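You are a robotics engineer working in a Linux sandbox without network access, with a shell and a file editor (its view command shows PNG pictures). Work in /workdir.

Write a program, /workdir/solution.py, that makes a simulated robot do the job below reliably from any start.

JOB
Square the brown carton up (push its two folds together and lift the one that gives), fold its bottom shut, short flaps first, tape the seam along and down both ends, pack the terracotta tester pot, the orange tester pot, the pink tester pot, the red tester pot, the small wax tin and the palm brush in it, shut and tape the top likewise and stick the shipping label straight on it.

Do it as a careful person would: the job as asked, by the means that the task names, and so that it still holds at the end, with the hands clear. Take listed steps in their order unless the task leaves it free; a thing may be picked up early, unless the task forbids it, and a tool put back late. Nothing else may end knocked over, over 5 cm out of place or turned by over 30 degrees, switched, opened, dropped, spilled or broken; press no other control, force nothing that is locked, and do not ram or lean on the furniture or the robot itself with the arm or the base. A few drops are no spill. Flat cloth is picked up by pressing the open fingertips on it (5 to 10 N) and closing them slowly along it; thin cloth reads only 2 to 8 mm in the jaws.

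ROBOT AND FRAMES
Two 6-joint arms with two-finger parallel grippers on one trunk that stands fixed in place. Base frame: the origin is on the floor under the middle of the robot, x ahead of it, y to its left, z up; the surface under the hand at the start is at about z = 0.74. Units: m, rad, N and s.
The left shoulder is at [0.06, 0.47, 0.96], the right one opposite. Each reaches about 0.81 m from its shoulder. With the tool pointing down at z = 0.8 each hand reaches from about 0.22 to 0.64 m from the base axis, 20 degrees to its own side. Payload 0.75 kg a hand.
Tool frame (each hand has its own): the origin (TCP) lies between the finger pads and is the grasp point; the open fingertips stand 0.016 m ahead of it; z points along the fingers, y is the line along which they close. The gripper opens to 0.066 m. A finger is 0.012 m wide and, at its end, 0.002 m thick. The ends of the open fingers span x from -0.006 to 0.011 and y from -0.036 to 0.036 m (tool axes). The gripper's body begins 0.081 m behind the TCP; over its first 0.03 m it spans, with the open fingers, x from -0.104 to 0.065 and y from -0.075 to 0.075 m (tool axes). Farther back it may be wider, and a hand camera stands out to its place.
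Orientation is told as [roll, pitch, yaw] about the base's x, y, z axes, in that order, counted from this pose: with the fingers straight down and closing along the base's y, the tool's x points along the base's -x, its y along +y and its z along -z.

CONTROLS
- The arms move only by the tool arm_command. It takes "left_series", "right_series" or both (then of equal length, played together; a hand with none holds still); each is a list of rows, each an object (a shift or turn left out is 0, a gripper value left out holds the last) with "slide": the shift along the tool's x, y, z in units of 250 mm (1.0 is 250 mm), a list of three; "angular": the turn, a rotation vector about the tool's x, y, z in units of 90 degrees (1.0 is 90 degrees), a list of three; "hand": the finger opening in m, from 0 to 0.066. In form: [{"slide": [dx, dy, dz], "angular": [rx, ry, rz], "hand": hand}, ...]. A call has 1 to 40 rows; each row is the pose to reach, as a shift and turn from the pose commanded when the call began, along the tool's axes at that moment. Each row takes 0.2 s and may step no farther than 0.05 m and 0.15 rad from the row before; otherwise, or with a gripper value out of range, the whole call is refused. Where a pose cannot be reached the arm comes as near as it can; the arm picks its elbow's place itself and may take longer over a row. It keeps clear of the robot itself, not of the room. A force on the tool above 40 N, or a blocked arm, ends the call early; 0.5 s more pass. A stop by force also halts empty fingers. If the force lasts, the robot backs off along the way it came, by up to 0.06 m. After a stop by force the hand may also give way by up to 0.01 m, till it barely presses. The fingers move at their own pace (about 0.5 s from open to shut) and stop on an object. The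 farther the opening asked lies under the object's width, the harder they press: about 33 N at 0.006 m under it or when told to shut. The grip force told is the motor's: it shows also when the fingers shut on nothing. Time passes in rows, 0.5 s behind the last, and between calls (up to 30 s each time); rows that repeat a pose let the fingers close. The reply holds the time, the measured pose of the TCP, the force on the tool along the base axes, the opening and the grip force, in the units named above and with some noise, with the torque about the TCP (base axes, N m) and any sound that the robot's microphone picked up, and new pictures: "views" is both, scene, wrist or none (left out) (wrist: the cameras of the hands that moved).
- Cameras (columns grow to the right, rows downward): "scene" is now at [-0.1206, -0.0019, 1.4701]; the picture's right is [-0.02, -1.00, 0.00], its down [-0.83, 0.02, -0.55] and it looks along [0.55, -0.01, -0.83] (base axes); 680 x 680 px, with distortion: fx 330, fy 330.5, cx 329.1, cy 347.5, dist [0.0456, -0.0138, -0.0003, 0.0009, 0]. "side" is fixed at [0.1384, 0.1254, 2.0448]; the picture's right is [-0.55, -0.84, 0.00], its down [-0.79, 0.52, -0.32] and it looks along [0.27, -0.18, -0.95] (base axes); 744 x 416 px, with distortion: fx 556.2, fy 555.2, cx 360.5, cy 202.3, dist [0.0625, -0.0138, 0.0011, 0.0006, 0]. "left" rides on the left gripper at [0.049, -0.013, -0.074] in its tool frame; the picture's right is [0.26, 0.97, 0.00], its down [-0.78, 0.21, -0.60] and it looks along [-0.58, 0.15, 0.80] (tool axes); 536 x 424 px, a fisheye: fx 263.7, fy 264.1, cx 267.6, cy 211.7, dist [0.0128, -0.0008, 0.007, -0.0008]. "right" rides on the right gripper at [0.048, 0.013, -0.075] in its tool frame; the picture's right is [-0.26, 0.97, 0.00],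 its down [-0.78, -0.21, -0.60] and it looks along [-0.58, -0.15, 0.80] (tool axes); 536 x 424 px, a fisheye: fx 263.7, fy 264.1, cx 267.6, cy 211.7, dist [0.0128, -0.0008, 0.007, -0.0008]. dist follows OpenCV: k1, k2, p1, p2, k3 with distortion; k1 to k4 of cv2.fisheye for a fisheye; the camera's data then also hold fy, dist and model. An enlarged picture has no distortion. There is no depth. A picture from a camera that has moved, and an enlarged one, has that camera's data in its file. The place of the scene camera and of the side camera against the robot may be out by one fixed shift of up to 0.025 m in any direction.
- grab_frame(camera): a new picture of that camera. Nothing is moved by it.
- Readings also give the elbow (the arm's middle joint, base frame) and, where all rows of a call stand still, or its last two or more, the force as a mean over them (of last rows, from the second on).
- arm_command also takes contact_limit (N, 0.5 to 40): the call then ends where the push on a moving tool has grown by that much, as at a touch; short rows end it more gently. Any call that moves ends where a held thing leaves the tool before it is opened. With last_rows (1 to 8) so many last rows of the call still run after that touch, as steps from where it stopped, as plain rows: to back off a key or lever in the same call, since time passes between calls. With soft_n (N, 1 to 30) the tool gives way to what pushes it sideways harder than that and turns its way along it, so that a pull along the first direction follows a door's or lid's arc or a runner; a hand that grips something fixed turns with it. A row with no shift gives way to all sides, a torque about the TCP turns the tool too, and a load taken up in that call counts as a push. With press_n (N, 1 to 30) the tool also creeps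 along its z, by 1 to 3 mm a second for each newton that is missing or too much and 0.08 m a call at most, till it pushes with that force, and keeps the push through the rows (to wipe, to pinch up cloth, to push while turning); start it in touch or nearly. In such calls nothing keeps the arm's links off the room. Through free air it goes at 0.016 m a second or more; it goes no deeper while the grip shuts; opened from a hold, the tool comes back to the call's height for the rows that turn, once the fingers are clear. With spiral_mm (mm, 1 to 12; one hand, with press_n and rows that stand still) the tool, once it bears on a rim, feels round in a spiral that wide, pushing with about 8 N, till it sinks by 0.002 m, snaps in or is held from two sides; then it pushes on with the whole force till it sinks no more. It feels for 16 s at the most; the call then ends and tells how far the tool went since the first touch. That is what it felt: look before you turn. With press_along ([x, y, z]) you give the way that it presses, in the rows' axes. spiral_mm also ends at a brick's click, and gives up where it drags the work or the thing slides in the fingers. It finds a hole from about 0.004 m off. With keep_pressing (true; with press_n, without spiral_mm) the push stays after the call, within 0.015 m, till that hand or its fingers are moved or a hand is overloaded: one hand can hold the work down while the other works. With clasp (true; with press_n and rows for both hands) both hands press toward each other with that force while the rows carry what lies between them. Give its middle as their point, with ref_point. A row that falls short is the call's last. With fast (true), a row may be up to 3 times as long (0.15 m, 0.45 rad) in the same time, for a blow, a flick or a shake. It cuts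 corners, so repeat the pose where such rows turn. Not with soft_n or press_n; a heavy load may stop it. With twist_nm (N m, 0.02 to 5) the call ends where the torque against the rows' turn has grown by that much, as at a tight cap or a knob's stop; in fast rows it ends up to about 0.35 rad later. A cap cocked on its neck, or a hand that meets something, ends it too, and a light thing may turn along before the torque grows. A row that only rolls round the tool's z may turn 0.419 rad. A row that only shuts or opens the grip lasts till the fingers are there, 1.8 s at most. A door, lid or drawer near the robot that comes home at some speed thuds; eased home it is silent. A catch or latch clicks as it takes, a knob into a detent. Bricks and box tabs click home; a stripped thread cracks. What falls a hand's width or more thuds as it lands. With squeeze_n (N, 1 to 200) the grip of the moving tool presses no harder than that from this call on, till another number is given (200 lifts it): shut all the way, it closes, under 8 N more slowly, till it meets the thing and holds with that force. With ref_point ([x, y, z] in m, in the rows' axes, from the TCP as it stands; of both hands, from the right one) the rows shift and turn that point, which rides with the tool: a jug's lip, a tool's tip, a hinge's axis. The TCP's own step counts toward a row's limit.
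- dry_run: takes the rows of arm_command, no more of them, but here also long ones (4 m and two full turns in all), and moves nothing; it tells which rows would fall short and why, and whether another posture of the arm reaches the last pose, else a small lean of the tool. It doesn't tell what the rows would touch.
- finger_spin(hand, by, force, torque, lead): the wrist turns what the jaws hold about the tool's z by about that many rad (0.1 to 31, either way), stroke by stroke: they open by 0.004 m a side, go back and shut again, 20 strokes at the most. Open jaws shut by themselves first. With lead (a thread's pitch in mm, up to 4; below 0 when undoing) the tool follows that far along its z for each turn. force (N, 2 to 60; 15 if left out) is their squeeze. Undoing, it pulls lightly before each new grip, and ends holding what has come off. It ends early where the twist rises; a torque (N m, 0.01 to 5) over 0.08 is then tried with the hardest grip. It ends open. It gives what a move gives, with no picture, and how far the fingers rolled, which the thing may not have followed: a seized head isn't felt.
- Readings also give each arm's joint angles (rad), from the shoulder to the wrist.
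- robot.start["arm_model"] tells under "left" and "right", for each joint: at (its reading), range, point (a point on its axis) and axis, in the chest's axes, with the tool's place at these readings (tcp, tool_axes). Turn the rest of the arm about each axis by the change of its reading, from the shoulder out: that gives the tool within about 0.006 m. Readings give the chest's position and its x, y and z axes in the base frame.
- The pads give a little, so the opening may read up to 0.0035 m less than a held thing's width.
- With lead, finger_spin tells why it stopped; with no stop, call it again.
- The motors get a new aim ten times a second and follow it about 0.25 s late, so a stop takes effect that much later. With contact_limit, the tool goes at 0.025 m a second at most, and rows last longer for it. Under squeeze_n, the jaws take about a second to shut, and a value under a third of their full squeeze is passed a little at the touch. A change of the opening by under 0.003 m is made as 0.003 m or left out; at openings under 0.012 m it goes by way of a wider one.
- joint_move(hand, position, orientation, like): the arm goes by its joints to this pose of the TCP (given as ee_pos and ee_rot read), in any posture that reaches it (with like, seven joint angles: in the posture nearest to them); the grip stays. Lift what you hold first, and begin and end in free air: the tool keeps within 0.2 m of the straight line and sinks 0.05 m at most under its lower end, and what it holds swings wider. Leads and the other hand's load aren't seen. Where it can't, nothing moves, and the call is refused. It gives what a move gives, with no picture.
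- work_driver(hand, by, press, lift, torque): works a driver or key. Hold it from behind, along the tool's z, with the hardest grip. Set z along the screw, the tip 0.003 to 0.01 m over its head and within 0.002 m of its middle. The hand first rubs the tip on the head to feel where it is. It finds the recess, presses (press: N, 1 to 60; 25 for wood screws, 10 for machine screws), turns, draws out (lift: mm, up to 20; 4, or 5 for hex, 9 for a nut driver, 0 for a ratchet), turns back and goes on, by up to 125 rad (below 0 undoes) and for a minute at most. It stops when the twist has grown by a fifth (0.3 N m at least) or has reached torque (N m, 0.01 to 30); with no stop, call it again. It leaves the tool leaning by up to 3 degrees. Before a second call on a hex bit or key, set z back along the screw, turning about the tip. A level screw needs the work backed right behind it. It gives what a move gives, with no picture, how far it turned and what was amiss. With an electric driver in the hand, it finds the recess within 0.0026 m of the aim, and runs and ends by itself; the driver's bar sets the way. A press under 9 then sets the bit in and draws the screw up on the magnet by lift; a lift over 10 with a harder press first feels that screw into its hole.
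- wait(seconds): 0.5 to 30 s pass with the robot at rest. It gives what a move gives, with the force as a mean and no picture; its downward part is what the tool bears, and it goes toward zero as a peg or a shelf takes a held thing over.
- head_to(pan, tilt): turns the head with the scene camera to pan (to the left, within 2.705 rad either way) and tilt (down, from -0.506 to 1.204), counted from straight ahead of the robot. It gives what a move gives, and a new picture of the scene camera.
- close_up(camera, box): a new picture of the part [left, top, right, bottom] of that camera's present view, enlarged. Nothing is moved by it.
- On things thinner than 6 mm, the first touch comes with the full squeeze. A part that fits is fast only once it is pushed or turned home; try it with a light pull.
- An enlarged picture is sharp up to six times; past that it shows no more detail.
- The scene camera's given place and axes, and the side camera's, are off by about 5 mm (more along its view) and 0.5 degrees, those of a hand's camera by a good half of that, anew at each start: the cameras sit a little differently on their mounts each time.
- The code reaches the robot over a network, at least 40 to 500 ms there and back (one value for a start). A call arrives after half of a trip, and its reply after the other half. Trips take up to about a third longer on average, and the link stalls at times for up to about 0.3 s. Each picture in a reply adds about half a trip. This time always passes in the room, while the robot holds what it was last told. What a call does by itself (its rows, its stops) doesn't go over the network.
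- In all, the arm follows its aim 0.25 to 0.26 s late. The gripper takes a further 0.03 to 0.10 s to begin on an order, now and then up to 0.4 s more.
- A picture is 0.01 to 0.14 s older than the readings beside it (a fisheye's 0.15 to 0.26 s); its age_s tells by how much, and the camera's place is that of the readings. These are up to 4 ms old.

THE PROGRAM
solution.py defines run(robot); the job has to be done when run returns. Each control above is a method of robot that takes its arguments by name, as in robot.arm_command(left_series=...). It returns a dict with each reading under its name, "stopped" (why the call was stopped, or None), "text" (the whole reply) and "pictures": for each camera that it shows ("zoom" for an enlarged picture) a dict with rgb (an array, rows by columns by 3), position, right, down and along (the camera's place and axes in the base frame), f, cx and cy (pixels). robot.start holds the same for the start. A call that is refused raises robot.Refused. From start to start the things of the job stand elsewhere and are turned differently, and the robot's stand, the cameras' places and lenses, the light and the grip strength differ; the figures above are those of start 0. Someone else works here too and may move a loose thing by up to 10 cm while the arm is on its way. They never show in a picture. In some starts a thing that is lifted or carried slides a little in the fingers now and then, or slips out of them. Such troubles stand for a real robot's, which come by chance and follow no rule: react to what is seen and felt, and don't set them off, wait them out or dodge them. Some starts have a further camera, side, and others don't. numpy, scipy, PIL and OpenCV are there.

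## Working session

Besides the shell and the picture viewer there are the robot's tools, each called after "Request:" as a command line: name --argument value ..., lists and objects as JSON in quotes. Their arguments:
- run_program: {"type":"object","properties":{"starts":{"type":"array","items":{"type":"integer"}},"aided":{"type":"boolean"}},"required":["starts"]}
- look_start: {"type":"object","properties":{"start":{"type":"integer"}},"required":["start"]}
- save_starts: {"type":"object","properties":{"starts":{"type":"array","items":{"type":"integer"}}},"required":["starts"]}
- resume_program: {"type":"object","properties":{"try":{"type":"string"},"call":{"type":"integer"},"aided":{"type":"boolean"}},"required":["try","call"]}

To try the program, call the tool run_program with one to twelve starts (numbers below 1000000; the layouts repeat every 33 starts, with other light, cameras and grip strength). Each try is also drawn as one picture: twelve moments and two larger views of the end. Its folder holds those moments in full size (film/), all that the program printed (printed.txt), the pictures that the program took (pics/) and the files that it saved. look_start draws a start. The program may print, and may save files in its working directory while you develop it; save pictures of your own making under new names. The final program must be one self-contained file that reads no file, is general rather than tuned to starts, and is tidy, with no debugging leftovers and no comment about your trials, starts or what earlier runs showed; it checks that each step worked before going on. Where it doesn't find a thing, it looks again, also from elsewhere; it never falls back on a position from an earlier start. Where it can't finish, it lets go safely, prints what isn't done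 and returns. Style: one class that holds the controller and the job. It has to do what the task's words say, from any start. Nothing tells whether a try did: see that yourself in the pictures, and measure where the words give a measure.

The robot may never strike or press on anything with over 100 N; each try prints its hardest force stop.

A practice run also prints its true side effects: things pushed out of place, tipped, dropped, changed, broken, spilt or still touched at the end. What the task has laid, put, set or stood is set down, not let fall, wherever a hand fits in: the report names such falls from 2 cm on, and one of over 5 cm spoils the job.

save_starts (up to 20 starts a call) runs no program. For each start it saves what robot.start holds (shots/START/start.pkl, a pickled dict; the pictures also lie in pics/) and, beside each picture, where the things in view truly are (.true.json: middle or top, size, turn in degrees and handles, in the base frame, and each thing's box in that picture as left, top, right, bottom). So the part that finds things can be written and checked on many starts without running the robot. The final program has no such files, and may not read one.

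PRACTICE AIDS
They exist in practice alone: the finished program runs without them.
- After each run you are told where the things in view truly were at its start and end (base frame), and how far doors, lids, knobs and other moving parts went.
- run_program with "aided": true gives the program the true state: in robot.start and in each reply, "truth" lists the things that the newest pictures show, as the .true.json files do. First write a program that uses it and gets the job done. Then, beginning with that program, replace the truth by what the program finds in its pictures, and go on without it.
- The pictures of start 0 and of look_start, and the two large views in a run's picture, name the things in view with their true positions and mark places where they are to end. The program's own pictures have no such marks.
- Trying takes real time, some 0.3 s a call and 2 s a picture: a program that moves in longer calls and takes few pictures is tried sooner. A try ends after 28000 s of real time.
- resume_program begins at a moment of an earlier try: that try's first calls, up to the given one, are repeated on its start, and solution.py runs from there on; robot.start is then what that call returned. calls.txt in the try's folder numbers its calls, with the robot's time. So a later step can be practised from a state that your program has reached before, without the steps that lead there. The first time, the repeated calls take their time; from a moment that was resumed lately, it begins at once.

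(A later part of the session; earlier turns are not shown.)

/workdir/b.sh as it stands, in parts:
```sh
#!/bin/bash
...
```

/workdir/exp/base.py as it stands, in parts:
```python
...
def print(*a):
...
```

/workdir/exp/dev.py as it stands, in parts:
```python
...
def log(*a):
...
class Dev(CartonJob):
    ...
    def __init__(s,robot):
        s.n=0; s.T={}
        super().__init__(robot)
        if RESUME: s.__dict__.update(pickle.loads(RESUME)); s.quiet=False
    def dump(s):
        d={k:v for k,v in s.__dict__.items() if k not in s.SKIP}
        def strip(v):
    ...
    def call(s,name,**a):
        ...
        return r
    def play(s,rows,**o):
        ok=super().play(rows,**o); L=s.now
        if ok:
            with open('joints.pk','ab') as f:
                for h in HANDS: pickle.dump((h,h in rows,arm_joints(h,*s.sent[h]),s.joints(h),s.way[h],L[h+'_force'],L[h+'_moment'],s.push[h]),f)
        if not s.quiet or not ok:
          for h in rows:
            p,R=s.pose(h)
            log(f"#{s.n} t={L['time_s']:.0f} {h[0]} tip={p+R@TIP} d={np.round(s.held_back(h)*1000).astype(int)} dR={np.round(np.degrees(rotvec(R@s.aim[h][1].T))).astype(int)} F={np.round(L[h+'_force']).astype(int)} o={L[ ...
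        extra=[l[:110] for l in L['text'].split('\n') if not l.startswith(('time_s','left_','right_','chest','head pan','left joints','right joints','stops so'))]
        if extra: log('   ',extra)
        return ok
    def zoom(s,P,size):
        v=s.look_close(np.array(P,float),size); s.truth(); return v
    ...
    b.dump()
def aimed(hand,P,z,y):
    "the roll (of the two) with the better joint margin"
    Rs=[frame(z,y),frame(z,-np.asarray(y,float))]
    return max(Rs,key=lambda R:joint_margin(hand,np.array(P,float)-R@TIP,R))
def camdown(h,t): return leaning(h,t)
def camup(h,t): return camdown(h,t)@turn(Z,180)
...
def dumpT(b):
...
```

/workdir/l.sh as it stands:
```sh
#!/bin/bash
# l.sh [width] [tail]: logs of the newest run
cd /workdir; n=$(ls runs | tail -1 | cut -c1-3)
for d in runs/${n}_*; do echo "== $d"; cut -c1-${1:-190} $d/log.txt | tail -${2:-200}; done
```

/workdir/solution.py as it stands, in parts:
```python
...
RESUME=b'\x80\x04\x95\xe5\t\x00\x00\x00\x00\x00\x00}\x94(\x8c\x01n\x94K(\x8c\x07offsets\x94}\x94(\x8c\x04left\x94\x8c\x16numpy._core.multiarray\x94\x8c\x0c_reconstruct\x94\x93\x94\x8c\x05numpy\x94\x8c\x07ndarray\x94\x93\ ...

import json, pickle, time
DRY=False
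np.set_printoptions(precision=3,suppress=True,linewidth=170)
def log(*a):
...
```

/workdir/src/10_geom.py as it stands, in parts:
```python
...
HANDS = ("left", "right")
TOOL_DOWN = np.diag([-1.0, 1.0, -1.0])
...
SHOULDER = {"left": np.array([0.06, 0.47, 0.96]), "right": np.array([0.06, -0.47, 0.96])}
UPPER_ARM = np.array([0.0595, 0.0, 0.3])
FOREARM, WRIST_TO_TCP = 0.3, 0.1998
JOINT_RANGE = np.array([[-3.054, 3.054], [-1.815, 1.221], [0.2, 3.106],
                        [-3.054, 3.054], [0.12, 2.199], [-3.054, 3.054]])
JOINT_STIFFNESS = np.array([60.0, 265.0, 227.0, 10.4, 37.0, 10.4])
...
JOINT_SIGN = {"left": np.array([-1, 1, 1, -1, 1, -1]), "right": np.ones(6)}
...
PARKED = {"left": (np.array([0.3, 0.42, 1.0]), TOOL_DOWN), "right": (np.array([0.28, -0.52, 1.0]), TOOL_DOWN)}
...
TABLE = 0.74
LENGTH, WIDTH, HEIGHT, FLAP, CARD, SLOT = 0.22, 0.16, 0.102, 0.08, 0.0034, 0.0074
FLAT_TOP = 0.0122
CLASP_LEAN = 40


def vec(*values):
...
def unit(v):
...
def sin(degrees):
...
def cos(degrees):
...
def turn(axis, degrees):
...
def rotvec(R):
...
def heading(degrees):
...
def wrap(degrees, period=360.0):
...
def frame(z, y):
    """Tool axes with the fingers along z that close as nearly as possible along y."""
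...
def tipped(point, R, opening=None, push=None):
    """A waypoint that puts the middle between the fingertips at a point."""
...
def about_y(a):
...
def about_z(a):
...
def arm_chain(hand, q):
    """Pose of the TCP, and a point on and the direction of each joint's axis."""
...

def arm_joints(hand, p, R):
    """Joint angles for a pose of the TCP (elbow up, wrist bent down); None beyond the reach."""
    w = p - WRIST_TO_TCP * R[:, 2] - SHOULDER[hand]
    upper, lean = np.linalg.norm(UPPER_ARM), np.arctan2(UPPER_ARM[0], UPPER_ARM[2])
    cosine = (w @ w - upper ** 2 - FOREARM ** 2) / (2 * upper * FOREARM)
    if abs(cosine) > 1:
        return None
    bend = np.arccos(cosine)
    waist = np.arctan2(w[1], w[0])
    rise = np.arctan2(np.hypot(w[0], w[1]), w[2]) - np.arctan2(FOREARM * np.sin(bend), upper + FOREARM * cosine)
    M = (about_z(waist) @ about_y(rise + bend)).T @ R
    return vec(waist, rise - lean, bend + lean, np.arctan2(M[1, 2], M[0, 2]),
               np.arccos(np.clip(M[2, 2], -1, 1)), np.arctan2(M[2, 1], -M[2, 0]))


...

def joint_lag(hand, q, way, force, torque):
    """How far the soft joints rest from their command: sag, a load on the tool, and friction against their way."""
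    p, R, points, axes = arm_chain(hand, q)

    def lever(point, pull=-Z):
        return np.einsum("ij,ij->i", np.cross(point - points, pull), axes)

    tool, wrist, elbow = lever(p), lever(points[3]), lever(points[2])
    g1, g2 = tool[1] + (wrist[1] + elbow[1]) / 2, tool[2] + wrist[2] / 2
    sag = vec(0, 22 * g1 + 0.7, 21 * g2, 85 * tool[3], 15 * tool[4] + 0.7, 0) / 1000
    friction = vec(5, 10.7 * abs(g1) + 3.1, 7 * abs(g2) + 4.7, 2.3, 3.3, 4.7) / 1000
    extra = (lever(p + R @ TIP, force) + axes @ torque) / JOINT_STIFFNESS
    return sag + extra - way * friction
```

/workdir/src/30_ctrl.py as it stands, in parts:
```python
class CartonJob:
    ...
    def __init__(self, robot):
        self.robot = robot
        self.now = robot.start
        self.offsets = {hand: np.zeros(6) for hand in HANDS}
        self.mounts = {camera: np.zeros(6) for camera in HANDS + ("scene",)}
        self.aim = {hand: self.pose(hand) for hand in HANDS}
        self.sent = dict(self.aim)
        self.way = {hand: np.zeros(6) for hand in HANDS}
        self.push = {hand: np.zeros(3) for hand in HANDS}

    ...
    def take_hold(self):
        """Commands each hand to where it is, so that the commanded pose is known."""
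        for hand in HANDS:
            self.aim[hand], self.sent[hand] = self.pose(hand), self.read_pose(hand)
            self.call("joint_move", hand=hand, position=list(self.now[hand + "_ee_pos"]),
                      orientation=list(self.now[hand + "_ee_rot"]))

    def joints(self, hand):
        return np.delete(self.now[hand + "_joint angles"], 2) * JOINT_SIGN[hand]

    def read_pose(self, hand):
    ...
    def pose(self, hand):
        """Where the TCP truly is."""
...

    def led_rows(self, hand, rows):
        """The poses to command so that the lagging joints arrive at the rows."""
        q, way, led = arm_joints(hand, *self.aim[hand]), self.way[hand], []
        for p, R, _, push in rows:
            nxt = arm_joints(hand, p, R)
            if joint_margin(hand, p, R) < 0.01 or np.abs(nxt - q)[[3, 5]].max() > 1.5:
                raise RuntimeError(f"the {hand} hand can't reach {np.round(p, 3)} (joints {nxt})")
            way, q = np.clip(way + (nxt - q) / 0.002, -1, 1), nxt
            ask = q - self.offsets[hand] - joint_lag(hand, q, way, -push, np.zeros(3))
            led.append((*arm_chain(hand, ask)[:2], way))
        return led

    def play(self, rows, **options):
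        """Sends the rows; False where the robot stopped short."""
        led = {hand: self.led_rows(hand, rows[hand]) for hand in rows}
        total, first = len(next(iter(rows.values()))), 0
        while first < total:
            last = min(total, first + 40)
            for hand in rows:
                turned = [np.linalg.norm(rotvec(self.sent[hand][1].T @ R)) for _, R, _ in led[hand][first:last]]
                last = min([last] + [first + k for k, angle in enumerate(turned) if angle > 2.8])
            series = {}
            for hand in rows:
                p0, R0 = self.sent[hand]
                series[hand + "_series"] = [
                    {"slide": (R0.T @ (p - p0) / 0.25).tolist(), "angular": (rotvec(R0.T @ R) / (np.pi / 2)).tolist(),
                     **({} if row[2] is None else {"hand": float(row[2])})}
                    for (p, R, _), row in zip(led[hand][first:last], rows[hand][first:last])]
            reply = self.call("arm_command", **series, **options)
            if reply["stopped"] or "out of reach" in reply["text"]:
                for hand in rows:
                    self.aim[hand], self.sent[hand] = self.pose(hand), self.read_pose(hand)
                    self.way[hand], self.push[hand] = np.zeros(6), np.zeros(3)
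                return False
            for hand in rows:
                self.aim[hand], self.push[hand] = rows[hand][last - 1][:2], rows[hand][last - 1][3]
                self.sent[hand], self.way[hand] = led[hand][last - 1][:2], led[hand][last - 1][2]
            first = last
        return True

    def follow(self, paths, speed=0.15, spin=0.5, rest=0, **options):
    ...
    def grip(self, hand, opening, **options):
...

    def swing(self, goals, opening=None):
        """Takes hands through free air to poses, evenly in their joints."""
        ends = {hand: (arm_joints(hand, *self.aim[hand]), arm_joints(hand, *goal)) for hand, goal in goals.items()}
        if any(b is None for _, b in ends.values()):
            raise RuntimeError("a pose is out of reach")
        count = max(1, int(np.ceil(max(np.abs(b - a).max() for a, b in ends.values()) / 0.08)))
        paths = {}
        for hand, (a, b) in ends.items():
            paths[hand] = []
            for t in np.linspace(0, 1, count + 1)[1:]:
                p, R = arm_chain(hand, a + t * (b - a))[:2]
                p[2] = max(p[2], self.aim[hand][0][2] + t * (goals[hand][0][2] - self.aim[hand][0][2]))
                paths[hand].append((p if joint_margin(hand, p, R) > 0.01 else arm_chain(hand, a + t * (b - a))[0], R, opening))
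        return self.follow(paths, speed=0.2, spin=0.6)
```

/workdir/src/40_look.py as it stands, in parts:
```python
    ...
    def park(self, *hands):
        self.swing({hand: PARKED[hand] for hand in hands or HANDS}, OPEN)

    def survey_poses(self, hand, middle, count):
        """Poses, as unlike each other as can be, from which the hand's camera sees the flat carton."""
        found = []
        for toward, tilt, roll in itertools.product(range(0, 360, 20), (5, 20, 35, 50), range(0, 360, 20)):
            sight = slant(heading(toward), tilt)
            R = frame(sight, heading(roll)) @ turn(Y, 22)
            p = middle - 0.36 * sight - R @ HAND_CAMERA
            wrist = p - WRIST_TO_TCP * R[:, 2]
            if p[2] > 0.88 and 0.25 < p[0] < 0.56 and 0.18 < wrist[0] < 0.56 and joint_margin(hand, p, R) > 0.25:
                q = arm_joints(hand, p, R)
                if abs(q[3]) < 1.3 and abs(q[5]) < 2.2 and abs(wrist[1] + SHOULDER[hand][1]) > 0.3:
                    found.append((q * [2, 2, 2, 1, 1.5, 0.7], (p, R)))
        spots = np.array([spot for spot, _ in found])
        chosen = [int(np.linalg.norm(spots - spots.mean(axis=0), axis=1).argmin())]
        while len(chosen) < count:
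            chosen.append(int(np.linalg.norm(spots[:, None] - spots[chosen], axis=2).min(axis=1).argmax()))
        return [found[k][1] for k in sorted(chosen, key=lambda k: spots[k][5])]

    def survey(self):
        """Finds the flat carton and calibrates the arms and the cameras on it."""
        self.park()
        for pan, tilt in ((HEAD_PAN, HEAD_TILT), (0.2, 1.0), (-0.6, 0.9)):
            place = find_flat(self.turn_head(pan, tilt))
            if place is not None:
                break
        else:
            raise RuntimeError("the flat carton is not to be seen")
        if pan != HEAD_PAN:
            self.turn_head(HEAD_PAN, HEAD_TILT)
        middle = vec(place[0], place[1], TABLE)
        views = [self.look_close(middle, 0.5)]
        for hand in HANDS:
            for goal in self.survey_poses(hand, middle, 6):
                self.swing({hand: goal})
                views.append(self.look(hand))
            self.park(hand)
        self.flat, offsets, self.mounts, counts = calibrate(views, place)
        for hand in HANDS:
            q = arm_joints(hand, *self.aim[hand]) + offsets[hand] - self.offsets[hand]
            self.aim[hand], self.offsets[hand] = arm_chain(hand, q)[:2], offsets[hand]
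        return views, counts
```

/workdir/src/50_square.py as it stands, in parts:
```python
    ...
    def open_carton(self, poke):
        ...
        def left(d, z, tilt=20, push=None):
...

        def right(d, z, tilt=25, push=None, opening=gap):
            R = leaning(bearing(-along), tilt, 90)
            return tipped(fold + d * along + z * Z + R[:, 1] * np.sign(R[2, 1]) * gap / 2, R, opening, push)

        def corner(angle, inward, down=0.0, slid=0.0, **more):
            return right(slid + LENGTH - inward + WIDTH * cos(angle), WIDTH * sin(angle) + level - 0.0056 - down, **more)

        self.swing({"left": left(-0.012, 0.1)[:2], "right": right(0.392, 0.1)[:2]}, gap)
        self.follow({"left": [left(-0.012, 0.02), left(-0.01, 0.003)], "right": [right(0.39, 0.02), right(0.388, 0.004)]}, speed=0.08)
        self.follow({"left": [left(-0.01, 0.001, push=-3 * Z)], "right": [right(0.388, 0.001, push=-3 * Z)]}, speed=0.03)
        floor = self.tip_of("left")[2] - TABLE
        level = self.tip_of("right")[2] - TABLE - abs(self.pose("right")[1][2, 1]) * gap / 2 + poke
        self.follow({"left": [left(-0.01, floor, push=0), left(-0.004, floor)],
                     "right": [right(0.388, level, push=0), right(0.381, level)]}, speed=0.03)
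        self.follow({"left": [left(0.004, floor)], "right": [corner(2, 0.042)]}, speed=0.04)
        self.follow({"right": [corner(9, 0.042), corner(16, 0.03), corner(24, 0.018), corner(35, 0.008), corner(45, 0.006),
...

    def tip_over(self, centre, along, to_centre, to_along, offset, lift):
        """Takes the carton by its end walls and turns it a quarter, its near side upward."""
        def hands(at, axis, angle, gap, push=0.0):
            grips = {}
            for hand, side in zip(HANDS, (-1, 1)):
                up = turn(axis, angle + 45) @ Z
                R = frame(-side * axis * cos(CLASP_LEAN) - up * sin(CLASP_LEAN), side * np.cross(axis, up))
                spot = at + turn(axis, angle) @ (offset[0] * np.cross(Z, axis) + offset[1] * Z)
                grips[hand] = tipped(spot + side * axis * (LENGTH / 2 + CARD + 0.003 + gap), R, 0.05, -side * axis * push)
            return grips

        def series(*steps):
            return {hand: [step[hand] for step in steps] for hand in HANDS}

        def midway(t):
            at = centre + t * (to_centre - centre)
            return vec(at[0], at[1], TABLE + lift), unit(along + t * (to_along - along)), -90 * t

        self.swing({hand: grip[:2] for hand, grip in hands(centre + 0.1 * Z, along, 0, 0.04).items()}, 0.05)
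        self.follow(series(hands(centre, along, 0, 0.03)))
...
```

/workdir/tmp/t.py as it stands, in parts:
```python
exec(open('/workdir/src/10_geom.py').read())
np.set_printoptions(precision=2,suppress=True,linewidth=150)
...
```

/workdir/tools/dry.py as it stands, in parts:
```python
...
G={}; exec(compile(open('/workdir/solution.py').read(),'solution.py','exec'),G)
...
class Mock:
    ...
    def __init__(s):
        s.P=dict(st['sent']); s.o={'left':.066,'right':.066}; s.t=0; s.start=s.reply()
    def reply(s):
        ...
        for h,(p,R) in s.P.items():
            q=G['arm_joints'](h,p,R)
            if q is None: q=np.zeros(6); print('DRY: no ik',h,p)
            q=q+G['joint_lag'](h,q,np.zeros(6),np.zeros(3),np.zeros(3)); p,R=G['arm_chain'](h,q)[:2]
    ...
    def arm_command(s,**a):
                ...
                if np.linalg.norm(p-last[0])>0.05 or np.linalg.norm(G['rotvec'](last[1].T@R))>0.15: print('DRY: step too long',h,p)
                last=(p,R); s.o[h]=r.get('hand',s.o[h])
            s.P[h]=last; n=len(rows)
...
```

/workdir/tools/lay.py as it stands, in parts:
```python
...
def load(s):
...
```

```bash
cd /workdir && python3 - <<'E'
p='/workdir/src/10_geom.py'; s=open(p).read()
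s=s.replace("[0.12, 2.199]","[-1.832, 2.199]")
a=s.index("def arm_joints"); b=s.index("def joint_lag")
s=s[:a]+'''def postures(hand, p, R):
    """The joint angles (elbow up, wrist bent either way) for a pose of the TCP; none beyond the reach."""
    w = p - WRIST_TO_TCP * R[:, 2] - SHOULDER[hand]
    upper, lean = np.linalg.norm(UPPER_ARM), np.arctan2(UPPER_ARM[0], UPPER_ARM[2])
    cosine = (w @ w - upper ** 2 - FOREARM ** 2) / (2 * upper * FOREARM)
    if abs(cosine) > 1:
        return []
    bend = np.arccos(cosine)
    waist = np.arctan2(w[1], w[0])
    rise = np.arctan2(np.hypot(w[0], w[1]), w[2]) - np.arctan2(FOREARM * np.sin(bend), upper + FOREARM * cosine)
    M = (about_z(waist) @ about_y(rise + bend)).T @ R
    return [vec(waist, rise - lean, bend + lean, np.arctan2(way * M[1, 2], way * M[0, 2]),
                way * np.arccos(np.clip(M[2, 2], -1, 1)), np.arctan2(way * M[2, 1], -way * M[2, 0])) for way in (1, -1)]


def arm_joints(hand, p, R, near):
    """The joint angles for a pose that follow on from others without a jump; None beyond the reach."""
    found = [near + wrap(q - near, 2 * np.pi) for q in postures(hand, p, R)]
    return min(found, key=lambda q: np.abs(q - near).sum(), default=None)


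def joint_margin(q):
    """How far (rad) the joints stay from their ends; negative beyond them."""
    if q is None:
        return -1.0
    return min(np.min(q - JOINT_RANGE[:, 0]), np.min(JOINT_RANGE[:, 1] - q), q[2] - 0.45)


def path_margin(hand, q, path):
    """The least margin of the joints, and of the wrist from being straight, along waypoints."""
    least = 1.0
    for (p0, R0, *_), (p1, R1, *_) in zip(path[:1] + path, path):
        twist = rotvec(R0.T @ R1)
        count = int(max(np.linalg.norm(p1 - p0) / 0.04, np.linalg.norm(twist) / 0.2)) + 1
        for t in np.linspace(0, 1, count + 1)[1:]:
            q = arm_joints(hand, p0 + t * (p1 - p0), R0 @ Rotation.from_rotvec(t * twist).as_matrix(), q)
            if q is None:
                return -1.0
            least = min(least, joint_margin(q), 0.05 + abs(q[4]) / 2)
    return least


'''+s[b:]
open(p,'w').write(s)

p='/workdir/src/30_ctrl.py'; s=open(p).read()
s=s.replace("""        self.sent = dict(self.aim)
""","""        self.sent = dict(self.aim)
        self.q = {hand: self.joints(hand) for hand in HANDS}
""")
s=s.replace("""            self.aim[hand], self.sent[hand] = self.pose(hand), self.read_pose(hand)
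            self.call("joint_move\"""","""            self.start_afresh(hand)
            self.call("joint_move\"""")
s=s.replace('''    def joints(self, hand):''','''    def start_afresh(self, hand):
        self.aim[hand], self.sent[hand] = self.pose(hand), self.read_pose(hand)
        self.q[hand] = self.joints(hand) + self.offsets[hand]
        self.way[hand], self.push[hand] = np.zeros(6), np.zeros(3)

    def joints(self, hand):''')
a=s.index("    def led_rows"); b=s.index("    def play")
s=s[:a]+'''    def led_rows(self, hand, rows):
        """The poses to command so that the lagging joints arrive at the rows."""
        q, way, led = self.q[hand], self.way[hand], []
        for p, R, _, push in rows:
            nxt = arm_joints(hand, p, R, q)
            if joint_margin(nxt) < min(0.01, joint_margin(q)):
                raise RuntimeError(f"the {hand} hand can't reach {np.round(p, 3)} (joints {nxt})")
            way, q = np.clip(way + (nxt - q) / 0.002, -1, 1), nxt
            ask = q - self.offsets[hand] - joint_lag(hand, q, way, -push, np.zeros(3))
            led.append((*arm_chain(hand, ask)[:2], way, q))
        return led

'''+s[b:]
s=s.replace("for _, R, _ in led[hand][first:last]]","for _, R, *_ in led[hand][first:last]]").replace("for (p, R, _), row in zip","for (p, R, *_), row in zip")
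s=s.replace("""                    self.aim[hand], self.sent[hand] = self.pose(hand), self.read_pose(hand)
                    self.way[hand], self.push[hand] = np.zeros(6), np.zeros(3)
""","""                    self.start_afresh(hand)
""")
s=s.replace("""self.sent[hand], self.way[hand] = led[hand][last - 1][:2], led[hand][last - 1][2]""","""self.sent[hand], (self.way[hand], self.q[hand]) = led[hand][last - 1][:2], led[hand][last - 1][2:]""")
a=s.index("    def swing")
s=s[:a]+'''    def posture_for(self, hand, path):
        """The joint angles at a path's first waypoint from which the arm follows it best, and how well."""
        rated = [(min(path_margin(hand, q, path), 0.3) - 0.01 * np.abs(q - self.q[hand]).sum(), q)
                 for q in postures(hand, *path[0][:2])]
        return max(rated, key=lambda entry: entry[0], default=(-1.0, None))

    def best_of(self, hand, paths):
        return max(paths, key=lambda path: self.posture_for(hand, path)[0])

    def swing(self, paths, opening=None, speed=0.2):
        """Takes hands through free air to the first waypoints of their paths, evenly in their joints."""
        ends = {hand: self.posture_for(hand, path)[1] for hand, path in paths.items()}
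        if any(joint_margin(q) < 0.01 for q in ends.values()):
            raise RuntimeError("a pose is out of reach")
        count = max(1, int(np.ceil(max(np.abs(q - self.q[hand]).max() for hand, q in ends.items()) / 0.08)))
        steps = {hand: [] for hand in paths}
        for hand, end in ends.items():
            for t in np.linspace(0, 1, count + 1)[1:]:
                q = self.q[hand] + t * (end - self.q[hand])
                p, R = arm_chain(hand, q)[:2]
                sunk = self.aim[hand][0][2] + t * (paths[hand][0][0][2] - self.aim[hand][0][2]) - p[2]
                for raised in postures(hand, p + max(sunk, 0) * Z, R)[:1]:
                    q[:3] = raised[:3] if joint_margin(np.r_[raised[:3], q[3:]]) > 0.01 else q[:3]
                steps[hand].append((*arm_chain(hand, q)[:2], opening))
        done = self.follow(steps, speed=speed, spin=0.6)
        for hand, end in ends.items():
            if done and np.abs(self.joints(hand) + self.offsets[hand] - end).max() > 0.5:
                self.untwist(hand, end)
        return done

    def untwist(self, hand, q):
        """Has the arm take the posture that was meant."""
        p, R = self.sent[hand]
        self.call("joint_move", hand=hand, position=p.tolist(), like=np.insert(q * JOINT_SIGN[hand], 2, 0).tolist(),
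                  orientation=Rotation.from_matrix(R @ TOOL_DOWN).as_euler("xyz").tolist())
        self.q[hand] = q

    def approach(self, paths, opening=None, **options):
        """Swings to the paths' first waypoints and follows the others."""
        return self.swing(paths, opening) and self.follow({hand: path[1:] for hand, path in paths.items()}, **options)
'''
open(p,'w').write(s)

p='/workdir/src/40_look.py'; s=open(p).read()
s=s.replace("{hand: PARKED[hand] for hand","{hand: [PARKED[hand]] for hand").replace("self.swing({hand: goal})","self.swing({hand: [goal]})")
s=s.replace("""            if p[2] > 0.88 and 0.25 < p[0] < 0.56 and 0.18 < wrist[0] < 0.56 and joint_margin(hand, p, R) > 0.25:
                q = arm_joints(hand, p, R)
""","""            q = (postures(hand, p, R) + [None])[0]
            if p[2] > 0.88 and 0.25 < p[0] < 0.56 and 0.18 < wrist[0] < 0.56 and joint_margin(q) > 0.25 and q[4] > 0.37:
""")
s=s.replace("""            q = arm_joints(hand, *self.aim[hand]) + offsets[hand] - self.offsets[hand]
            self.aim[hand], self.offsets[hand] = arm_chain(hand, q)[:2], offsets[hand]""","""            self.q[hand] = self.q[hand] + offsets[hand] - self.offsets[hand]
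            self.aim[hand], self.offsets[hand] = arm_chain(hand, self.q[hand])[:2], offsets[hand]""")
open(p,'w').write(s)

p='/workdir/src/50_square.py'; s=open(p).read()
s=s.replace('''{"left": left(-0.012, 0.1)[:2], "right": right(0.392, 0.1)[:2]}''','''{"left": [left(-0.012, 0.1), left(-0.01, 0), left(shove, 0, 50)],
                    "right": [right(0.392, 0.1), right(0.38, 0), right(0.33, 0.16), right(0.22, 0.12)]}''')
a=s.index("        def hands(at")
s=s[:a]+'''        def grip(side, roll, at, axis, angle, gap, push=0.0):
            up = turn(axis, angle + 45) @ Z
            R = frame(-side * axis * cos(CLASP_LEAN) - up * sin(CLASP_LEAN), roll * np.cross(axis, up))
            spot = at + turn(axis, angle) @ (offset[0] * np.cross(Z, axis) + offset[1] * Z)
            return tipped(spot + side * axis * (LENGTH / 2 + CARD + 0.003 + gap), R, 0.05, -side * axis * push)

        def midway(t):
            at = centre + t * (to_centre - centre)
            return vec(at[0], at[1], TABLE + lift), unit(along + t * (to_along - along)), -90 * t

        steps = [(centre + 0.1 * Z, along, 0, 0.04), (centre, along, 0, 0.03), (centre, along, 0, 0), (centre, along, 0, 0, 5),
                 *((*midway(t), 0, 5) for t in np.linspace(0, 1, 7)), (to_centre, to_along, -90, 0, 5),
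                 (to_centre, to_along, -90, 0), (to_centre, to_along, -90, 0.03), (to_centre + 0.1 * Z, to_along, -90, 0.05)]
        paths = {hand: self.best_of(hand, [[grip(side, roll, *step) for step in steps] for roll in (1, -1)])
                 for hand, side in zip(HANDS, (-1, 1))}
        self.swing(paths, 0.05)
        for first, last, speed in ((1, 2, 0.15), (2, 4, 0.04), (4, 11, 0.08), (11, 12, 0.05), (12, 14, 0.04), (14, 15, 0.15)):
            self.follow({hand: path[first:last] for hand, path in paths.items()}, speed=speed)
'''
open(p,'w').write(s)

p='/workdir/exp/dev.py'; s=open(p).read()
s=s.replace("if RESUME: s.__dict__.update(pickle.loads(RESUME)); s.quiet=False","""if RESUME:
            d=pickle.loads(RESUME); s.__dict__.update(d); s.quiet=False
            if 'q' not in d: s.q={h:postures(h,*s.aim[h])[0] for h in HANDS}""")
s=s.replace("arm_joints(h,*s.sent[h])","arm_joints(h,*s.sent[h],s.q[h])")
s=s.replace("    def zoom(s","    def untwist(s,h,q):\n        log('UNTWIST',h,q,s.joints(h)); super().untwist(h,q)\n    def zoom(s")
a=s.index("def aimed"); b=s.index("def camdown"); s=s[:a]+s[b:]
open(p,'w').write(s)
p='/workdir/tools/dry.py'; s=open(p).read()
s=s.replace("s.P=dict(st['sent']);","s.P=dict(st['sent']); s.q=st.get('q') or {h:G['postures'](h,*s.P[h])[0] for h in s.P}; s.q=dict(s.q);")
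s=s.replace("q=G['arm_joints'](h,p,R)\n","q=s.q[h]\n")
s=s.replace("last=(p,R); s.o","last=(p,R); q=G['arm_joints'](h,p,R,s.q[h]); s.q[h]=s.q[h] if q is None else q; s.o")
open(p,'w').write(s)
E
./b.sh e24 29 40; grep -c . tmp/dry/log.txt; grep UNTW tmp/dry/log.txt
```

```text
runs/029_start22 40
DRY t=92 ok
41
```

Request:
resume_program --try "029_start22" --call 40 --aided true

```text
start 22: the program ran to its end; ended at 213 s after 25 calls; force stops 0; side effects: none; picture: runs/035_start22/film.png
truly, at the start (base frame, m): brown carton middle [0.48, -0.005, 0.742], turned -90.0 degrees; terracotta tester pot middle [0.656, 0.117, 0.766], turned 44.0 degrees; brown carton inside top [0.435, -0.005, 0.823], turned -90.0 degrees; orange tester pot middle [0.316, 0.181, 0.766], turned 121.0 degrees; pink tester pot middle [0.449, 0.139, 0.766], turned -119.0 degrees; red tester pot middle [0.467, 0.268, 0.766], turned -69.0 degrees; small wax tin middle [0.548, 0.328, 0.754], turned -126.0 degrees; palm brush middle [0.35, 0.31, 0.771], turned 65.0 degrees; shipping label middle [0.64, 0.225, 0.815], turned -90.0 degrees; brown carton left bottom flap middle [0.393, 0.025, 0.748], turned to 0.0 degrees (shut 90.0, open 0.0); brown carton front bottom flap middle [0.389, -0.005, 0.742], turned to 0.0 degrees (shut 90.0, open 0.0); brown carton left wall middle [0.48, 0.025, 0.748], turned to 2.0 degrees (shut 90.0, open 0.0); brown carton back bottom flap middle [0.389, -0.165, 0.751], turned to 0.0 degrees (shut 90.0, open 0.0); brown carton back wall middle [0.48, -0.165, 0.751], turned to 178.0 degrees (shut 90.0, open 0.0); brown carton left top flap middle [0.567, 0.025, 0.748], turned to 0.0 degrees (shut 90.0, open 0.0); brown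 carton front top flap middle [0.571, -0.005, 0.742], turned to 0.0 degrees (shut 90.0, open 0.0)
truly, at the end (base frame, m): brown carton middle [0.43, -0.2, 0.742], turned -71.0 degrees; terracotta tester pot middle [0.656, 0.117, 0.766], turned 44.0 degrees; brown carton inside top [0.387, -0.215, 0.823], turned -71.0 degrees; orange tester pot middle [0.316, 0.181, 0.766], turned 121.0 degrees; pink tester pot middle [0.449, 0.139, 0.766], turned -119.0 degrees; red tester pot middle [0.467, 0.268, 0.766], turned -69.0 degrees; small wax tin middle [0.548, 0.328, 0.754], turned -126.0 degrees; palm brush middle [0.35, 0.31, 0.771], turned 65.0 degrees; shipping label middle [0.64, 0.225, 0.815], turned -90.0 degrees; spindle middle [0.415, -0.665, 0.808], turned -90.0 degrees; brown carton right bottom flap middle [0.382, -0.33, 0.823], turned to 0.0 degrees (shut 90.0, open 0.0); spindle middle [0.415, -0.725, 0.808], turned -90.0 degrees; brown carton back bottom flap middle [0.34, -0.222, 0.905], turned to 0.0 degrees (shut 90.0, open 0.0); brown carton right wall middle [0.465, -0.302, 0.824], turned to 92.9 degrees (shut 90.0, open 0.0); red tape gun middle [0.515, -0.417, 0.769], turned 10.0 degrees; brown carton back wall middle [0.427, -0.192, 0.905], turned to 87.1 degrees (shut 90.0, open 0.0)
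truly, parts that move: brown carton left bottom flap turns from 90 (shut) to 0 (open) degrees: 0 at the start, 0 to 0 on the way, -0 at the end; brown carton front bottom flap turns from 90 (shut) to 0 (open) degrees: 0 at the start, 0 to 0 on the way, 0 at the end; brown carton left wall turns from 90 (shut) to 0 (open) degrees: 2 at the start, 2 to 135 on the way, 93.5 at the end; brown carton back bottom flap turns from 90 (shut) to 0 (open) degrees: 0 at the start, 0 to 0 on the way, 0 at the end; brown carton back wall turns from 90 (shut) to 0 (open) degrees: 178 at the start, 45 to 178 on the way, 87.1 at the end; brown carton left top flap turns from 90 (shut) to 0 (open) degrees: 0 at the start, 0 to 0 on the way, -0 at the end; brown carton front top flap turns from 90 (shut) to 0 (open) degrees: 0 at the start, 0 to 0 on the way, 0 at the end; brown carton back top flap turns from 90 (shut) to 0 (open) degrees: 0 at the start, 0 to 0 on the way, 0 at the end
```

```bash
cd /workdir && ./l.sh && python3 tools/m.py last -k zoom -c 4 -s 330
```

```text
== runs/035_start22
  @53 brown carton [0.427, -0.165, 0.742] y-73.0 t0 | Bb=0 Bt=0 Bw=87 Lw=93 Rb=0 Rt=0 Rw=93
  @55 brown carton [0.427, -0.165, 0.742] y-73.0 t0 | red tape gun [0.515, -0.417, 0.769] y10.0 t0 | Bb=0 Bw=87 Rb=0 Rw=93
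[ 0.426 -0.161  0.823] [ 0.289 -0.957  0.   ]
#56 t=193 l tip=[ 0.38  -0.012  0.923] d=[-1 -1  0] dR=[0 0 0] F=[-3  6  2] o=49.9 g=0
#56 t=193 r tip=[ 0.472 -0.311  0.923] d=[ 1  0 -1] dR=[0 0 0] F=[-8 -1  1] o=49.9 g=0
#57 t=194 l tip=[ 0.383 -0.022  0.824] d=[-1 -2  1] dR=[0 0 0] F=[-2  5  4] o=49.9 g=0
#57 t=194 r tip=[ 0.469 -0.301  0.823] d=[0 0 0] dR=[0 0 0] F=[-6 -1  3] o=49.9 g=0
#58 t=196 l tip=[ 0.39  -0.052  0.824] d=[-2 -2  0] dR=[ 0  0 -1] F=[-6 10  3] o=49.9 g=0
#58 t=196 r tip=[ 0.459 -0.272  0.823] d=[-1  0  0] dR=[0 0 0] F=[ 9 -6 -5] o=49.9 g=0
#59 t=199 l tip=[ 0.374 -0.033  0.922] d=[0 0 0] dR=[0 0 0] F=[ 3 -7 -5] o=49.9 g=0
#59 t=199 r tip=[ 0.432 -0.224  0.92 ] d=[0 0 0] dR=[0 0 0] F=[-8 -2  0] o=49.9 g=0
    ["left hand out of reach, approached as far as the arm can: row 11 (row 11: the arm can't take that pose from th"]
#60 t=202 l tip=[0.356 0.051 0.898] d=[  6 -13  27] dR=[-4  0  2] F=[-6  4  2] o=49.9 g=0
#60 t=202 r tip=[ 0.39  -0.141  0.888] d=[ 0 23 17] dR=[ 3  0 -1] F=[-8 -5  2] o=49.9 g=0
#61 t=204 l tip=[0.35  0.092 0.887] d=[ 6 -2 16] dR=[-2 -1  1] F=[ 6 -5 -4] o=49.9 g=0
#61 t=204 r tip=[ 0.4   -0.186  0.883] d=[ 5  8 12] dR=[ 2 -1  0] F=[ 8  4 -2] o=49.6 g=0
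#62 t=206 l tip=[0.344 0.114 0.99 ] d=[ 3  0 19] dR=[-2 -1  1] F=[ 0 -1 -4] o=49.9 g=0
#62 t=206 r tip=[ 0.402 -0.211  0.976] d=[3 3 5] dR=[1 0 0] F=[-1  0 -5] o=49.9 g=0
  @63 brown carton [0.43, -0.2, 0.742] y-71.0 t0 | Bb=0 Bt=0 Bw=86 Lw=94 Rb=0 Rt=0 Rw=94
#64 t=212 l tip=[0.295 0.422 0.99 ] d=[0 2 6] dR=[-2 -1  0] F=[ 4 -2  2] o=66.0 g=0
#64 t=212 r tip=[ 0.279 -0.518  0.986] d=[3 2 2] dR=[ 0 -1  0] F=[6 1 3] o=65.8 g=0
  @65 brown carton [0.43, -0.2, 0.742] y-71.0 t0 | red tape gun [0.515, -0.417, 0.769] y10.0 t0 | Bb=0 Bw=87 Rb=0 Rw=93
     brown carton [0.43, -0.2, 0.742]   
     inside [0.387, -0.215, 0.823]   
     right bottom flap [0.382, -0.33, 0.823] [0.421, -0.317, 0.823] [0.02, -0.05, -1.0] 0.0
     back bottom flap [0.34, -0.222, 0.905] [0.379, -0.209, 0.905] [0.33, -0.94, 0.0] 0.0
     right wall [0.465, -0.302, 0.824] [0.466, -0.304, 0.743] [-0.94, -0.33, 0.0] 92.9
     back wall [0.427, -0.192, 0.905] [0.463, -0.296, 0.903] [-0.94, -0.33, 0.0] 87.1
runs/035_start22 4
```

View /workdir/tmp/m.png

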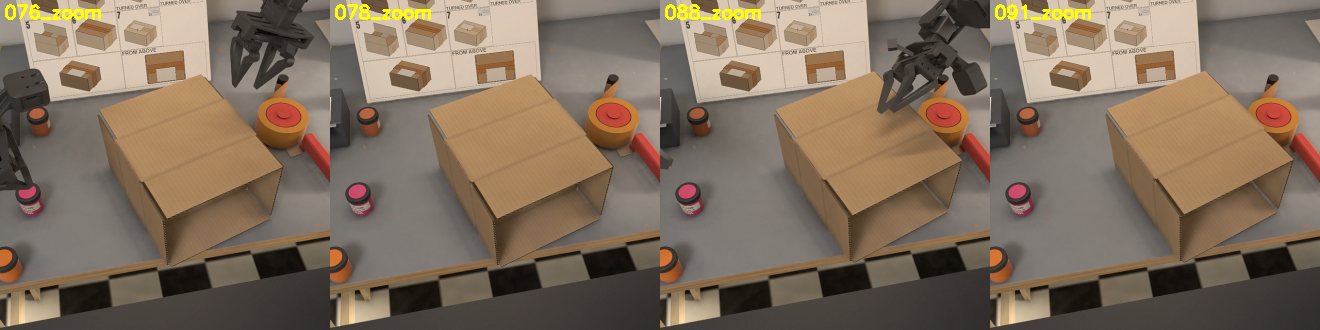

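```bash
cd /workdir && cat > tools/j.py <<'E'
import pickle,sys,glob,numpy as np
np.set_printoptions(precision=2,suppress=True,linewidth=150)
d=sorted(glob.glob('runs/*'))[-1]; R=[]
with open(d+'/joints.pk','rb') as f:
    while True:
        try: R.append(pickle.load(f))
        except EOFError: break
for r in [r for r in R if r[1] and r[0][0]==sys.argv[1]][-int(sys.argv[2]):]: print(r[0],r[2],r[3])
E
python3 tools/j.py l 9; grep -n -i "reach" runs/035_start22/calls.txt | cut -c1-600; ls runs/035_start22; python3 - <<'E'
import pickle
R=[]
with open('/workdir/runs/035_start22/state.pk','rb') as f:
    while True:
        try: R.append(pickle.load(f))
        except EOFError: break
for k,s in R:
    if 55<=k<=59: d=pickle.loads(s); print(k,d['q']['left'].round(2),d['offsets']['left'].round(2))
E
```

```text
left [-0.83  0.18  1.67 -0.17  0.96  0.51] [-0.84  0.2   1.69 -0.17  0.95  0.52]
left [-0.2  -0.38  2.13  0.02  1.39 -0.24] [-0.21 -0.36  2.14  0.02  1.38 -0.23]
left [-1.11  0.37  1.87 -1.03 -0.36  1.73] [-1.11  0.38  1.89 -1.03 -0.36  1.72]
left [-1.11  0.63  1.84 -0.66 -0.52  1.32] [-1.11  0.64  1.85 -0.68 -0.51  1.33]
left [-1.14  0.69  1.7  -0.74 -0.46  1.44] [-1.12  0.7   1.72 -0.76 -0.46  1.44]
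left [-0.57  0.55  1.76 -1.4   1.13  1.29] [-0.57  0.53  1.77 -1.4   1.13  1.29]
left [-0.5   0.49  1.86 -1.32  1.16  1.35] [-0.5   0.49  1.86 -1.33  1.17  1.35]
left [-0.46  0.25  1.84 -1.21  1.27  1.09] [-0.46  0.25  1.84 -1.22  1.27  1.09]
left [-0.2  -0.38  2.13  0.02  1.39 -0.24] [-0.17 -0.39  2.14 -0.01  1.38 -0.21]
calls.txt
film
film.png
joints.pk
log.txt
pics
printed.txt
solution.py
state.pk
55 [-0.21 -0.35  2.13  0.    1.36 -0.21] [-0.    0.01 -0.   -0.02 -0.02  0.03]
56 [-1.11  0.38  1.89 -1.04 -0.38  1.76] [-0.    0.01 -0.   -0.02 -0.02  0.03]
57 [-1.11  0.64  1.86 -0.68 -0.53  1.35] [-0.    0.01 -0.   -0.02 -0.02  0.03]
58 [-1.12  0.7   1.72 -0.79 -0.48  1.47] [-0.    0.01 -0.   -0.02 -0.02  0.03]
59 [-1.02  0.39  1.78 -1.39 -0.02  1.91] [-0.    0.01 -0.   -0.02 -0.02  0.03]
```

```bash
cd /workdir && python3 - <<'E'
p='/workdir/src/50_square.py'; s=open(p).read()
a=s.index("        def midway(t)"); b=s.index("        paths = {hand: self.best_of")
s=s[:a]+'''        def above(at):
            return vec(at[0], at[1], TURNING_PLACE[2])

        stages = [(0.15, [(centre + 0.1 * Z, along, 0, 0.04), (centre, along, 0, 0.03)]),
                  (0.04, [(centre, along, 0, 0), (centre, along, 0, 0, 5)]),
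                  (0.1, [(centre + 0.07 * Z, along, 0, 0, 5), *((TURNING_PLACE, -Y, angle, 0, 5) for angle in range(0, -91, -15)),
                         (to_centre + 0.06 * Z, to_along, -90, 0, 5)]),
                  (0.04, [(to_centre, to_along, -90, 0, 5), (to_centre, to_along, -90, 0), (to_centre, to_along, -90, 0.03)]),
                  (0.15, [(to_centre + 0.1 * Z, to_along, -90, 0.05)])]
        steps = [step for _, stage in stages for step in stage]
'''+s[b:]
a=s.index("        for first, last, speed in")
s=s[:a]+'''        for speed, stage in stages:
            self.follow({hand: [path.pop(0) for _ in stage] for hand, path in paths.items()}, speed=speed)
'''
s=s.replace('''        def above(at):
            return vec(at[0], at[1], TURNING_PLACE[2])

''','').replace("offset, lift):","offset):")
open(p,'w').write(s)
p='/workdir/src/10_geom.py'; s=open(p).read()
s=s.replace("CLASP_LEAN = 40\n","CLASP_LEAN = 40\nTURNING_PLACE = np.array([0.38, -0.02, 0.97])\n")
open(p,'w').write(s)
E
cat > exp/e25.py <<'E'
def script(b):
    C=vec(.42,-.12,.86)
    c,e=vec(.426,-.161,.823),heading(-73.2)
    b.tip_over(c,e,vec(.40,-.15,.74+.131),heading(-70),(0,0)); b.zoom(C,0.6)
    b.park(); b.zoom(C,0.6); dumpT(b)
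E
./b.sh e25 35 55; cat > tools/dj.py <<'E'
import pickle,sys,numpy as np
np.set_printoptions(precision=2,suppress=True,linewidth=150)
with open('/workdir/tmp/dry/joints.pk','rb') as f:
    while True:
        try: r=pickle.load(f)
        except EOFError: break
        if r[1] and r[0][0] in sys.argv[1]: print(r[0],r[2])
E
python3 tools/dj.py lr
```

```text
runs/035_start22 55
DRY t=32 ok
left [-1.11  0.37  1.87 -1.02 -0.36  1.72]
right [-0.03  0.32  1.99  1.22  1.11  0.04]
left [-1.11  0.63  1.84 -0.66 -0.52  1.32]
right [-0.    0.58  2.02  1.37  1.05 -0.28]
left [-1.14  0.69  1.7  -0.74 -0.46  1.44]
right [ 0.11  0.54  2.07  1.43  1.02 -0.3 ]
left [-0.77  0.55  1.52  1.73 -0.83 -2.21]
right [0.24 0.77 1.14 0.77 1.95 1.83]
left [-0.73  0.57  1.7   1.61 -0.85 -1.93]
right [0.15 0.89 1.12 0.64 1.92 1.71]
left [-0.7   0.33  1.7   1.8  -0.9  -2.22]
right [0.11 0.75 1.   0.71 2.11 1.88]
left [-0.2  -0.38  2.13  0.01  1.39 -0.23]
right [-0.18 -0.43  2.19 -0.11  1.35 -0.18]
```

Request:
resume_program --try "035_start22" --call 55 --aided true

```text
start 22: the program ran to its end; ended at 218 s after 9 calls; force stops 0; side effects: none; picture: runs/036_start22/film.png
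truly, at the start (base frame, m): brown carton middle [0.48, -0.005, 0.742], turned -90.0 degrees; terracotta tester pot middle [0.656, 0.117, 0.766], turned 44.0 degrees; brown carton inside top [0.435, -0.005, 0.823], turned -90.0 degrees; orange tester pot middle [0.316, 0.181, 0.766], turned 121.0 degrees; pink tester pot middle [0.449, 0.139, 0.766], turned -119.0 degrees; red tester pot middle [0.467, 0.268, 0.766], turned -69.0 degrees; small wax tin middle [0.548, 0.328, 0.754], turned -126.0 degrees; palm brush middle [0.35, 0.31, 0.771], turned 65.0 degrees; shipping label middle [0.64, 0.225, 0.815], turned -90.0 degrees; brown carton left bottom flap middle [0.393, 0.025, 0.748], turned to 0.0 degrees (shut 90.0, open 0.0); brown carton front bottom flap middle [0.389, -0.005, 0.742], turned to 0.0 degrees (shut 90.0, open 0.0); brown carton left wall middle [0.48, 0.025, 0.748], turned to 2.0 degrees (shut 90.0, open 0.0); brown carton back bottom flap middle [0.389, -0.165, 0.751], turned to 0.0 degrees (shut 90.0, open 0.0); brown carton back wall middle [0.48, -0.165, 0.751], turned to 178.0 degrees (shut 90.0, open 0.0); brown carton left top flap middle [0.567, 0.025, 0.748], turned to 0.0 degrees (shut 90.0, open 0.0); brown carton front top flap middle [0.571, -0.005, 0.742], turned to 0.0 degrees (shut 90.0, open 0.0)
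truly, at the end (base frame, m): brown carton middle [0.413, -0.118, 0.742], turned -76.0 degrees; terracotta tester pot middle [0.656, 0.117, 0.766], turned 44.0 degrees; brown carton inside top [0.37, -0.129, 0.823], turned -76.0 degrees; orange tester pot middle [0.316, 0.181, 0.766], turned 121.0 degrees; pink tester pot middle [0.449, 0.139, 0.766], turned -119.0 degrees; red tester pot middle [0.467, 0.268, 0.766], turned -69.0 degrees; small wax tin middle [0.548, 0.328, 0.754], turned -126.0 degrees; palm brush middle [0.35, 0.31, 0.771], turned 65.0 degrees; shipping label middle [0.64, 0.225, 0.815], turned -90.0 degrees; spindle middle [0.415, -0.665, 0.808], turned -90.0 degrees; spindle middle [0.415, -0.725, 0.808], turned -90.0 degrees; brown carton right bottom flap middle [0.355, -0.244, 0.823], turned to 0.0 degrees (shut 90.0, open 0.0); red tape gun middle [0.515, -0.417, 0.769], turned 10.0 degrees; brown carton right wall middle [0.439, -0.223, 0.824], turned to 92.9 degrees (shut 90.0, open 0.0); brown carton back bottom flap middle [0.323, -0.132, 0.905], turned to 0.0 degrees (shut 90.0, open 0.0); cracked spindle middle [0.57, -0.753, 0.818], turned -90.0 degrees
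truly, parts that move: brown carton left bottom flap turns from 90 (shut) to 0 (open) degrees: 0 at the start, 0 to 0 on the way, -0 at the end; brown carton front bottom flap turns from 90 (shut) to 0 (open) degrees: 0 at the start, 0 to 0 on the way, 0 at the end; brown carton left wall turns from 90 (shut) to 0 (open) degrees: 2 at the start, 2 to 135 on the way, 93.5 at the end; brown carton back bottom flap turns from 90 (shut) to 0 (open) degrees: 0 at the start, 0 to 0 on the way, 0 at the end; brown carton back wall turns from 90 (shut) to 0 (open) degrees: 178 at the start, 45 to 178 on the way, 86.5 at the end; brown carton left top flap turns from 90 (shut) to 0 (open) degrees: 0 at the start, 0 to 0 on the way, -0 at the end; brown carton front top flap turns from 90 (shut) to 0 (open) degrees: 0 at the start, 0 to 0 on the way, 0 at the end; brown carton back top flap turns from 90 (shut) to 0 (open) degrees: 0 at the start, 0 to 0.1 on the way, 0.1 at the end
```

```bash
cd /workdir && ./l.sh && python3 tools/m.py last -k zoom -c 4 -s 500
```

```text
== runs/036_start22
#56 t=192 l tip=[ 0.38  -0.013  0.923] d=[-1 -2  0] dR=[0 0 0] F=[-3  6  1] o=49.9 g=0
#56 t=192 r tip=[ 0.472 -0.311  0.922] d=[ 0 -1 -1] dR=[0 0 0] F=[-8  0  2] o=49.9 g=0
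#57 t=194 l tip=[ 0.383 -0.022  0.823] d=[ 0 -2  0] dR=[0 0 0] F=[-2  5  4] o=49.9 g=0
#57 t=194 r tip=[ 0.469 -0.302  0.823] d=[ 1 -1  0] dR=[0 0 0] F=[-3 -1  3] o=49.9 g=0
#58 t=196 l tip=[ 0.391 -0.051  0.822] d=[-1 -1 -1] dR=[ 1  0 -1] F=[-7 14  3] o=49.9 g=0
#58 t=196 r tip=[ 0.459 -0.272  0.823] d=[-1  1  0] dR=[0 0 0] F=[ 8 -6 -4] o=49.9 g=0
#59 t=205 l tip=[ 0.361 -0.049  0.94 ] d=[ 1 -9  9] dR=[-2  1  1] F=[-3  3  2] o=49.9 g=0
#59 t=205 r tip=[ 0.434 -0.237  0.938] d=[-6 22  7] dR=[3 1 0] F=[-12  -3   1] o=49.9 g=0
#60 t=208 l tip=[ 0.354 -0.026  0.924] d=[  4 -14  53] dR=[-6 -3  0] F=[ 2 -1 23] o=47.3 g=0
#60 t=208 r tip=[ 0.45  -0.287  0.87 ] d=[ 0  0 -1] dR=[0 0 0] F=[-13  -2   2] o=49.9 g=0
#61 t=210 l tip=[0.344 0.006 0.973] d=[ 0 -1  2] dR=[0 0 0] F=[-1 -1 -5] o=49.9 g=0
#61 t=210 r tip=[ 0.458 -0.306  0.969] d=[ 1  1 -2] dR=[0 0 0] F=[-1  0 -5] o=49.9 g=0
  @62 brown carton [0.413, -0.118, 0.742] y-76.0 t0 | Bb=0 Bt=0 Bw=86 Lb=-0 Lw=94 Rt=0 Rw=94
#63 t=218 l tip=[0.295 0.42  0.985] d=[-1  0  1] dR=[0 0 0] F=[ 5 -2  1] o=66.0 g=0
#63 t=218 r tip=[ 0.276 -0.52   0.985] d=[1 0 1] dR=[0 0 0] F=[6 1 2] o=65.8 g=0
  @64 brown carton [0.413, -0.118, 0.742] y-76.0 t0 | red tape gun [0.515, -0.417, 0.769] y10.0 t0 | Bb=0 Rb=0 Rw=93
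     brown carton [0.413, -0.118, 0.742]   
     inside [0.37, -0.129, 0.823]   
     right bottom flap [0.355, -0.244, 0.823] [0.394, -0.234, 0.823] [0.01, -0.05, -1.0] 0.0
     right wall [0.439, -0.223, 0.824] [0.44, -0.225, 0.743] [-0.97, -0.24, 0.0] 92.9
     back bottom flap [0.323, -0.132, 0.905] [0.362, -0.122, 0.905] [0.24, -0.97, 0.0] 0.0
runs/036_start22 3
```

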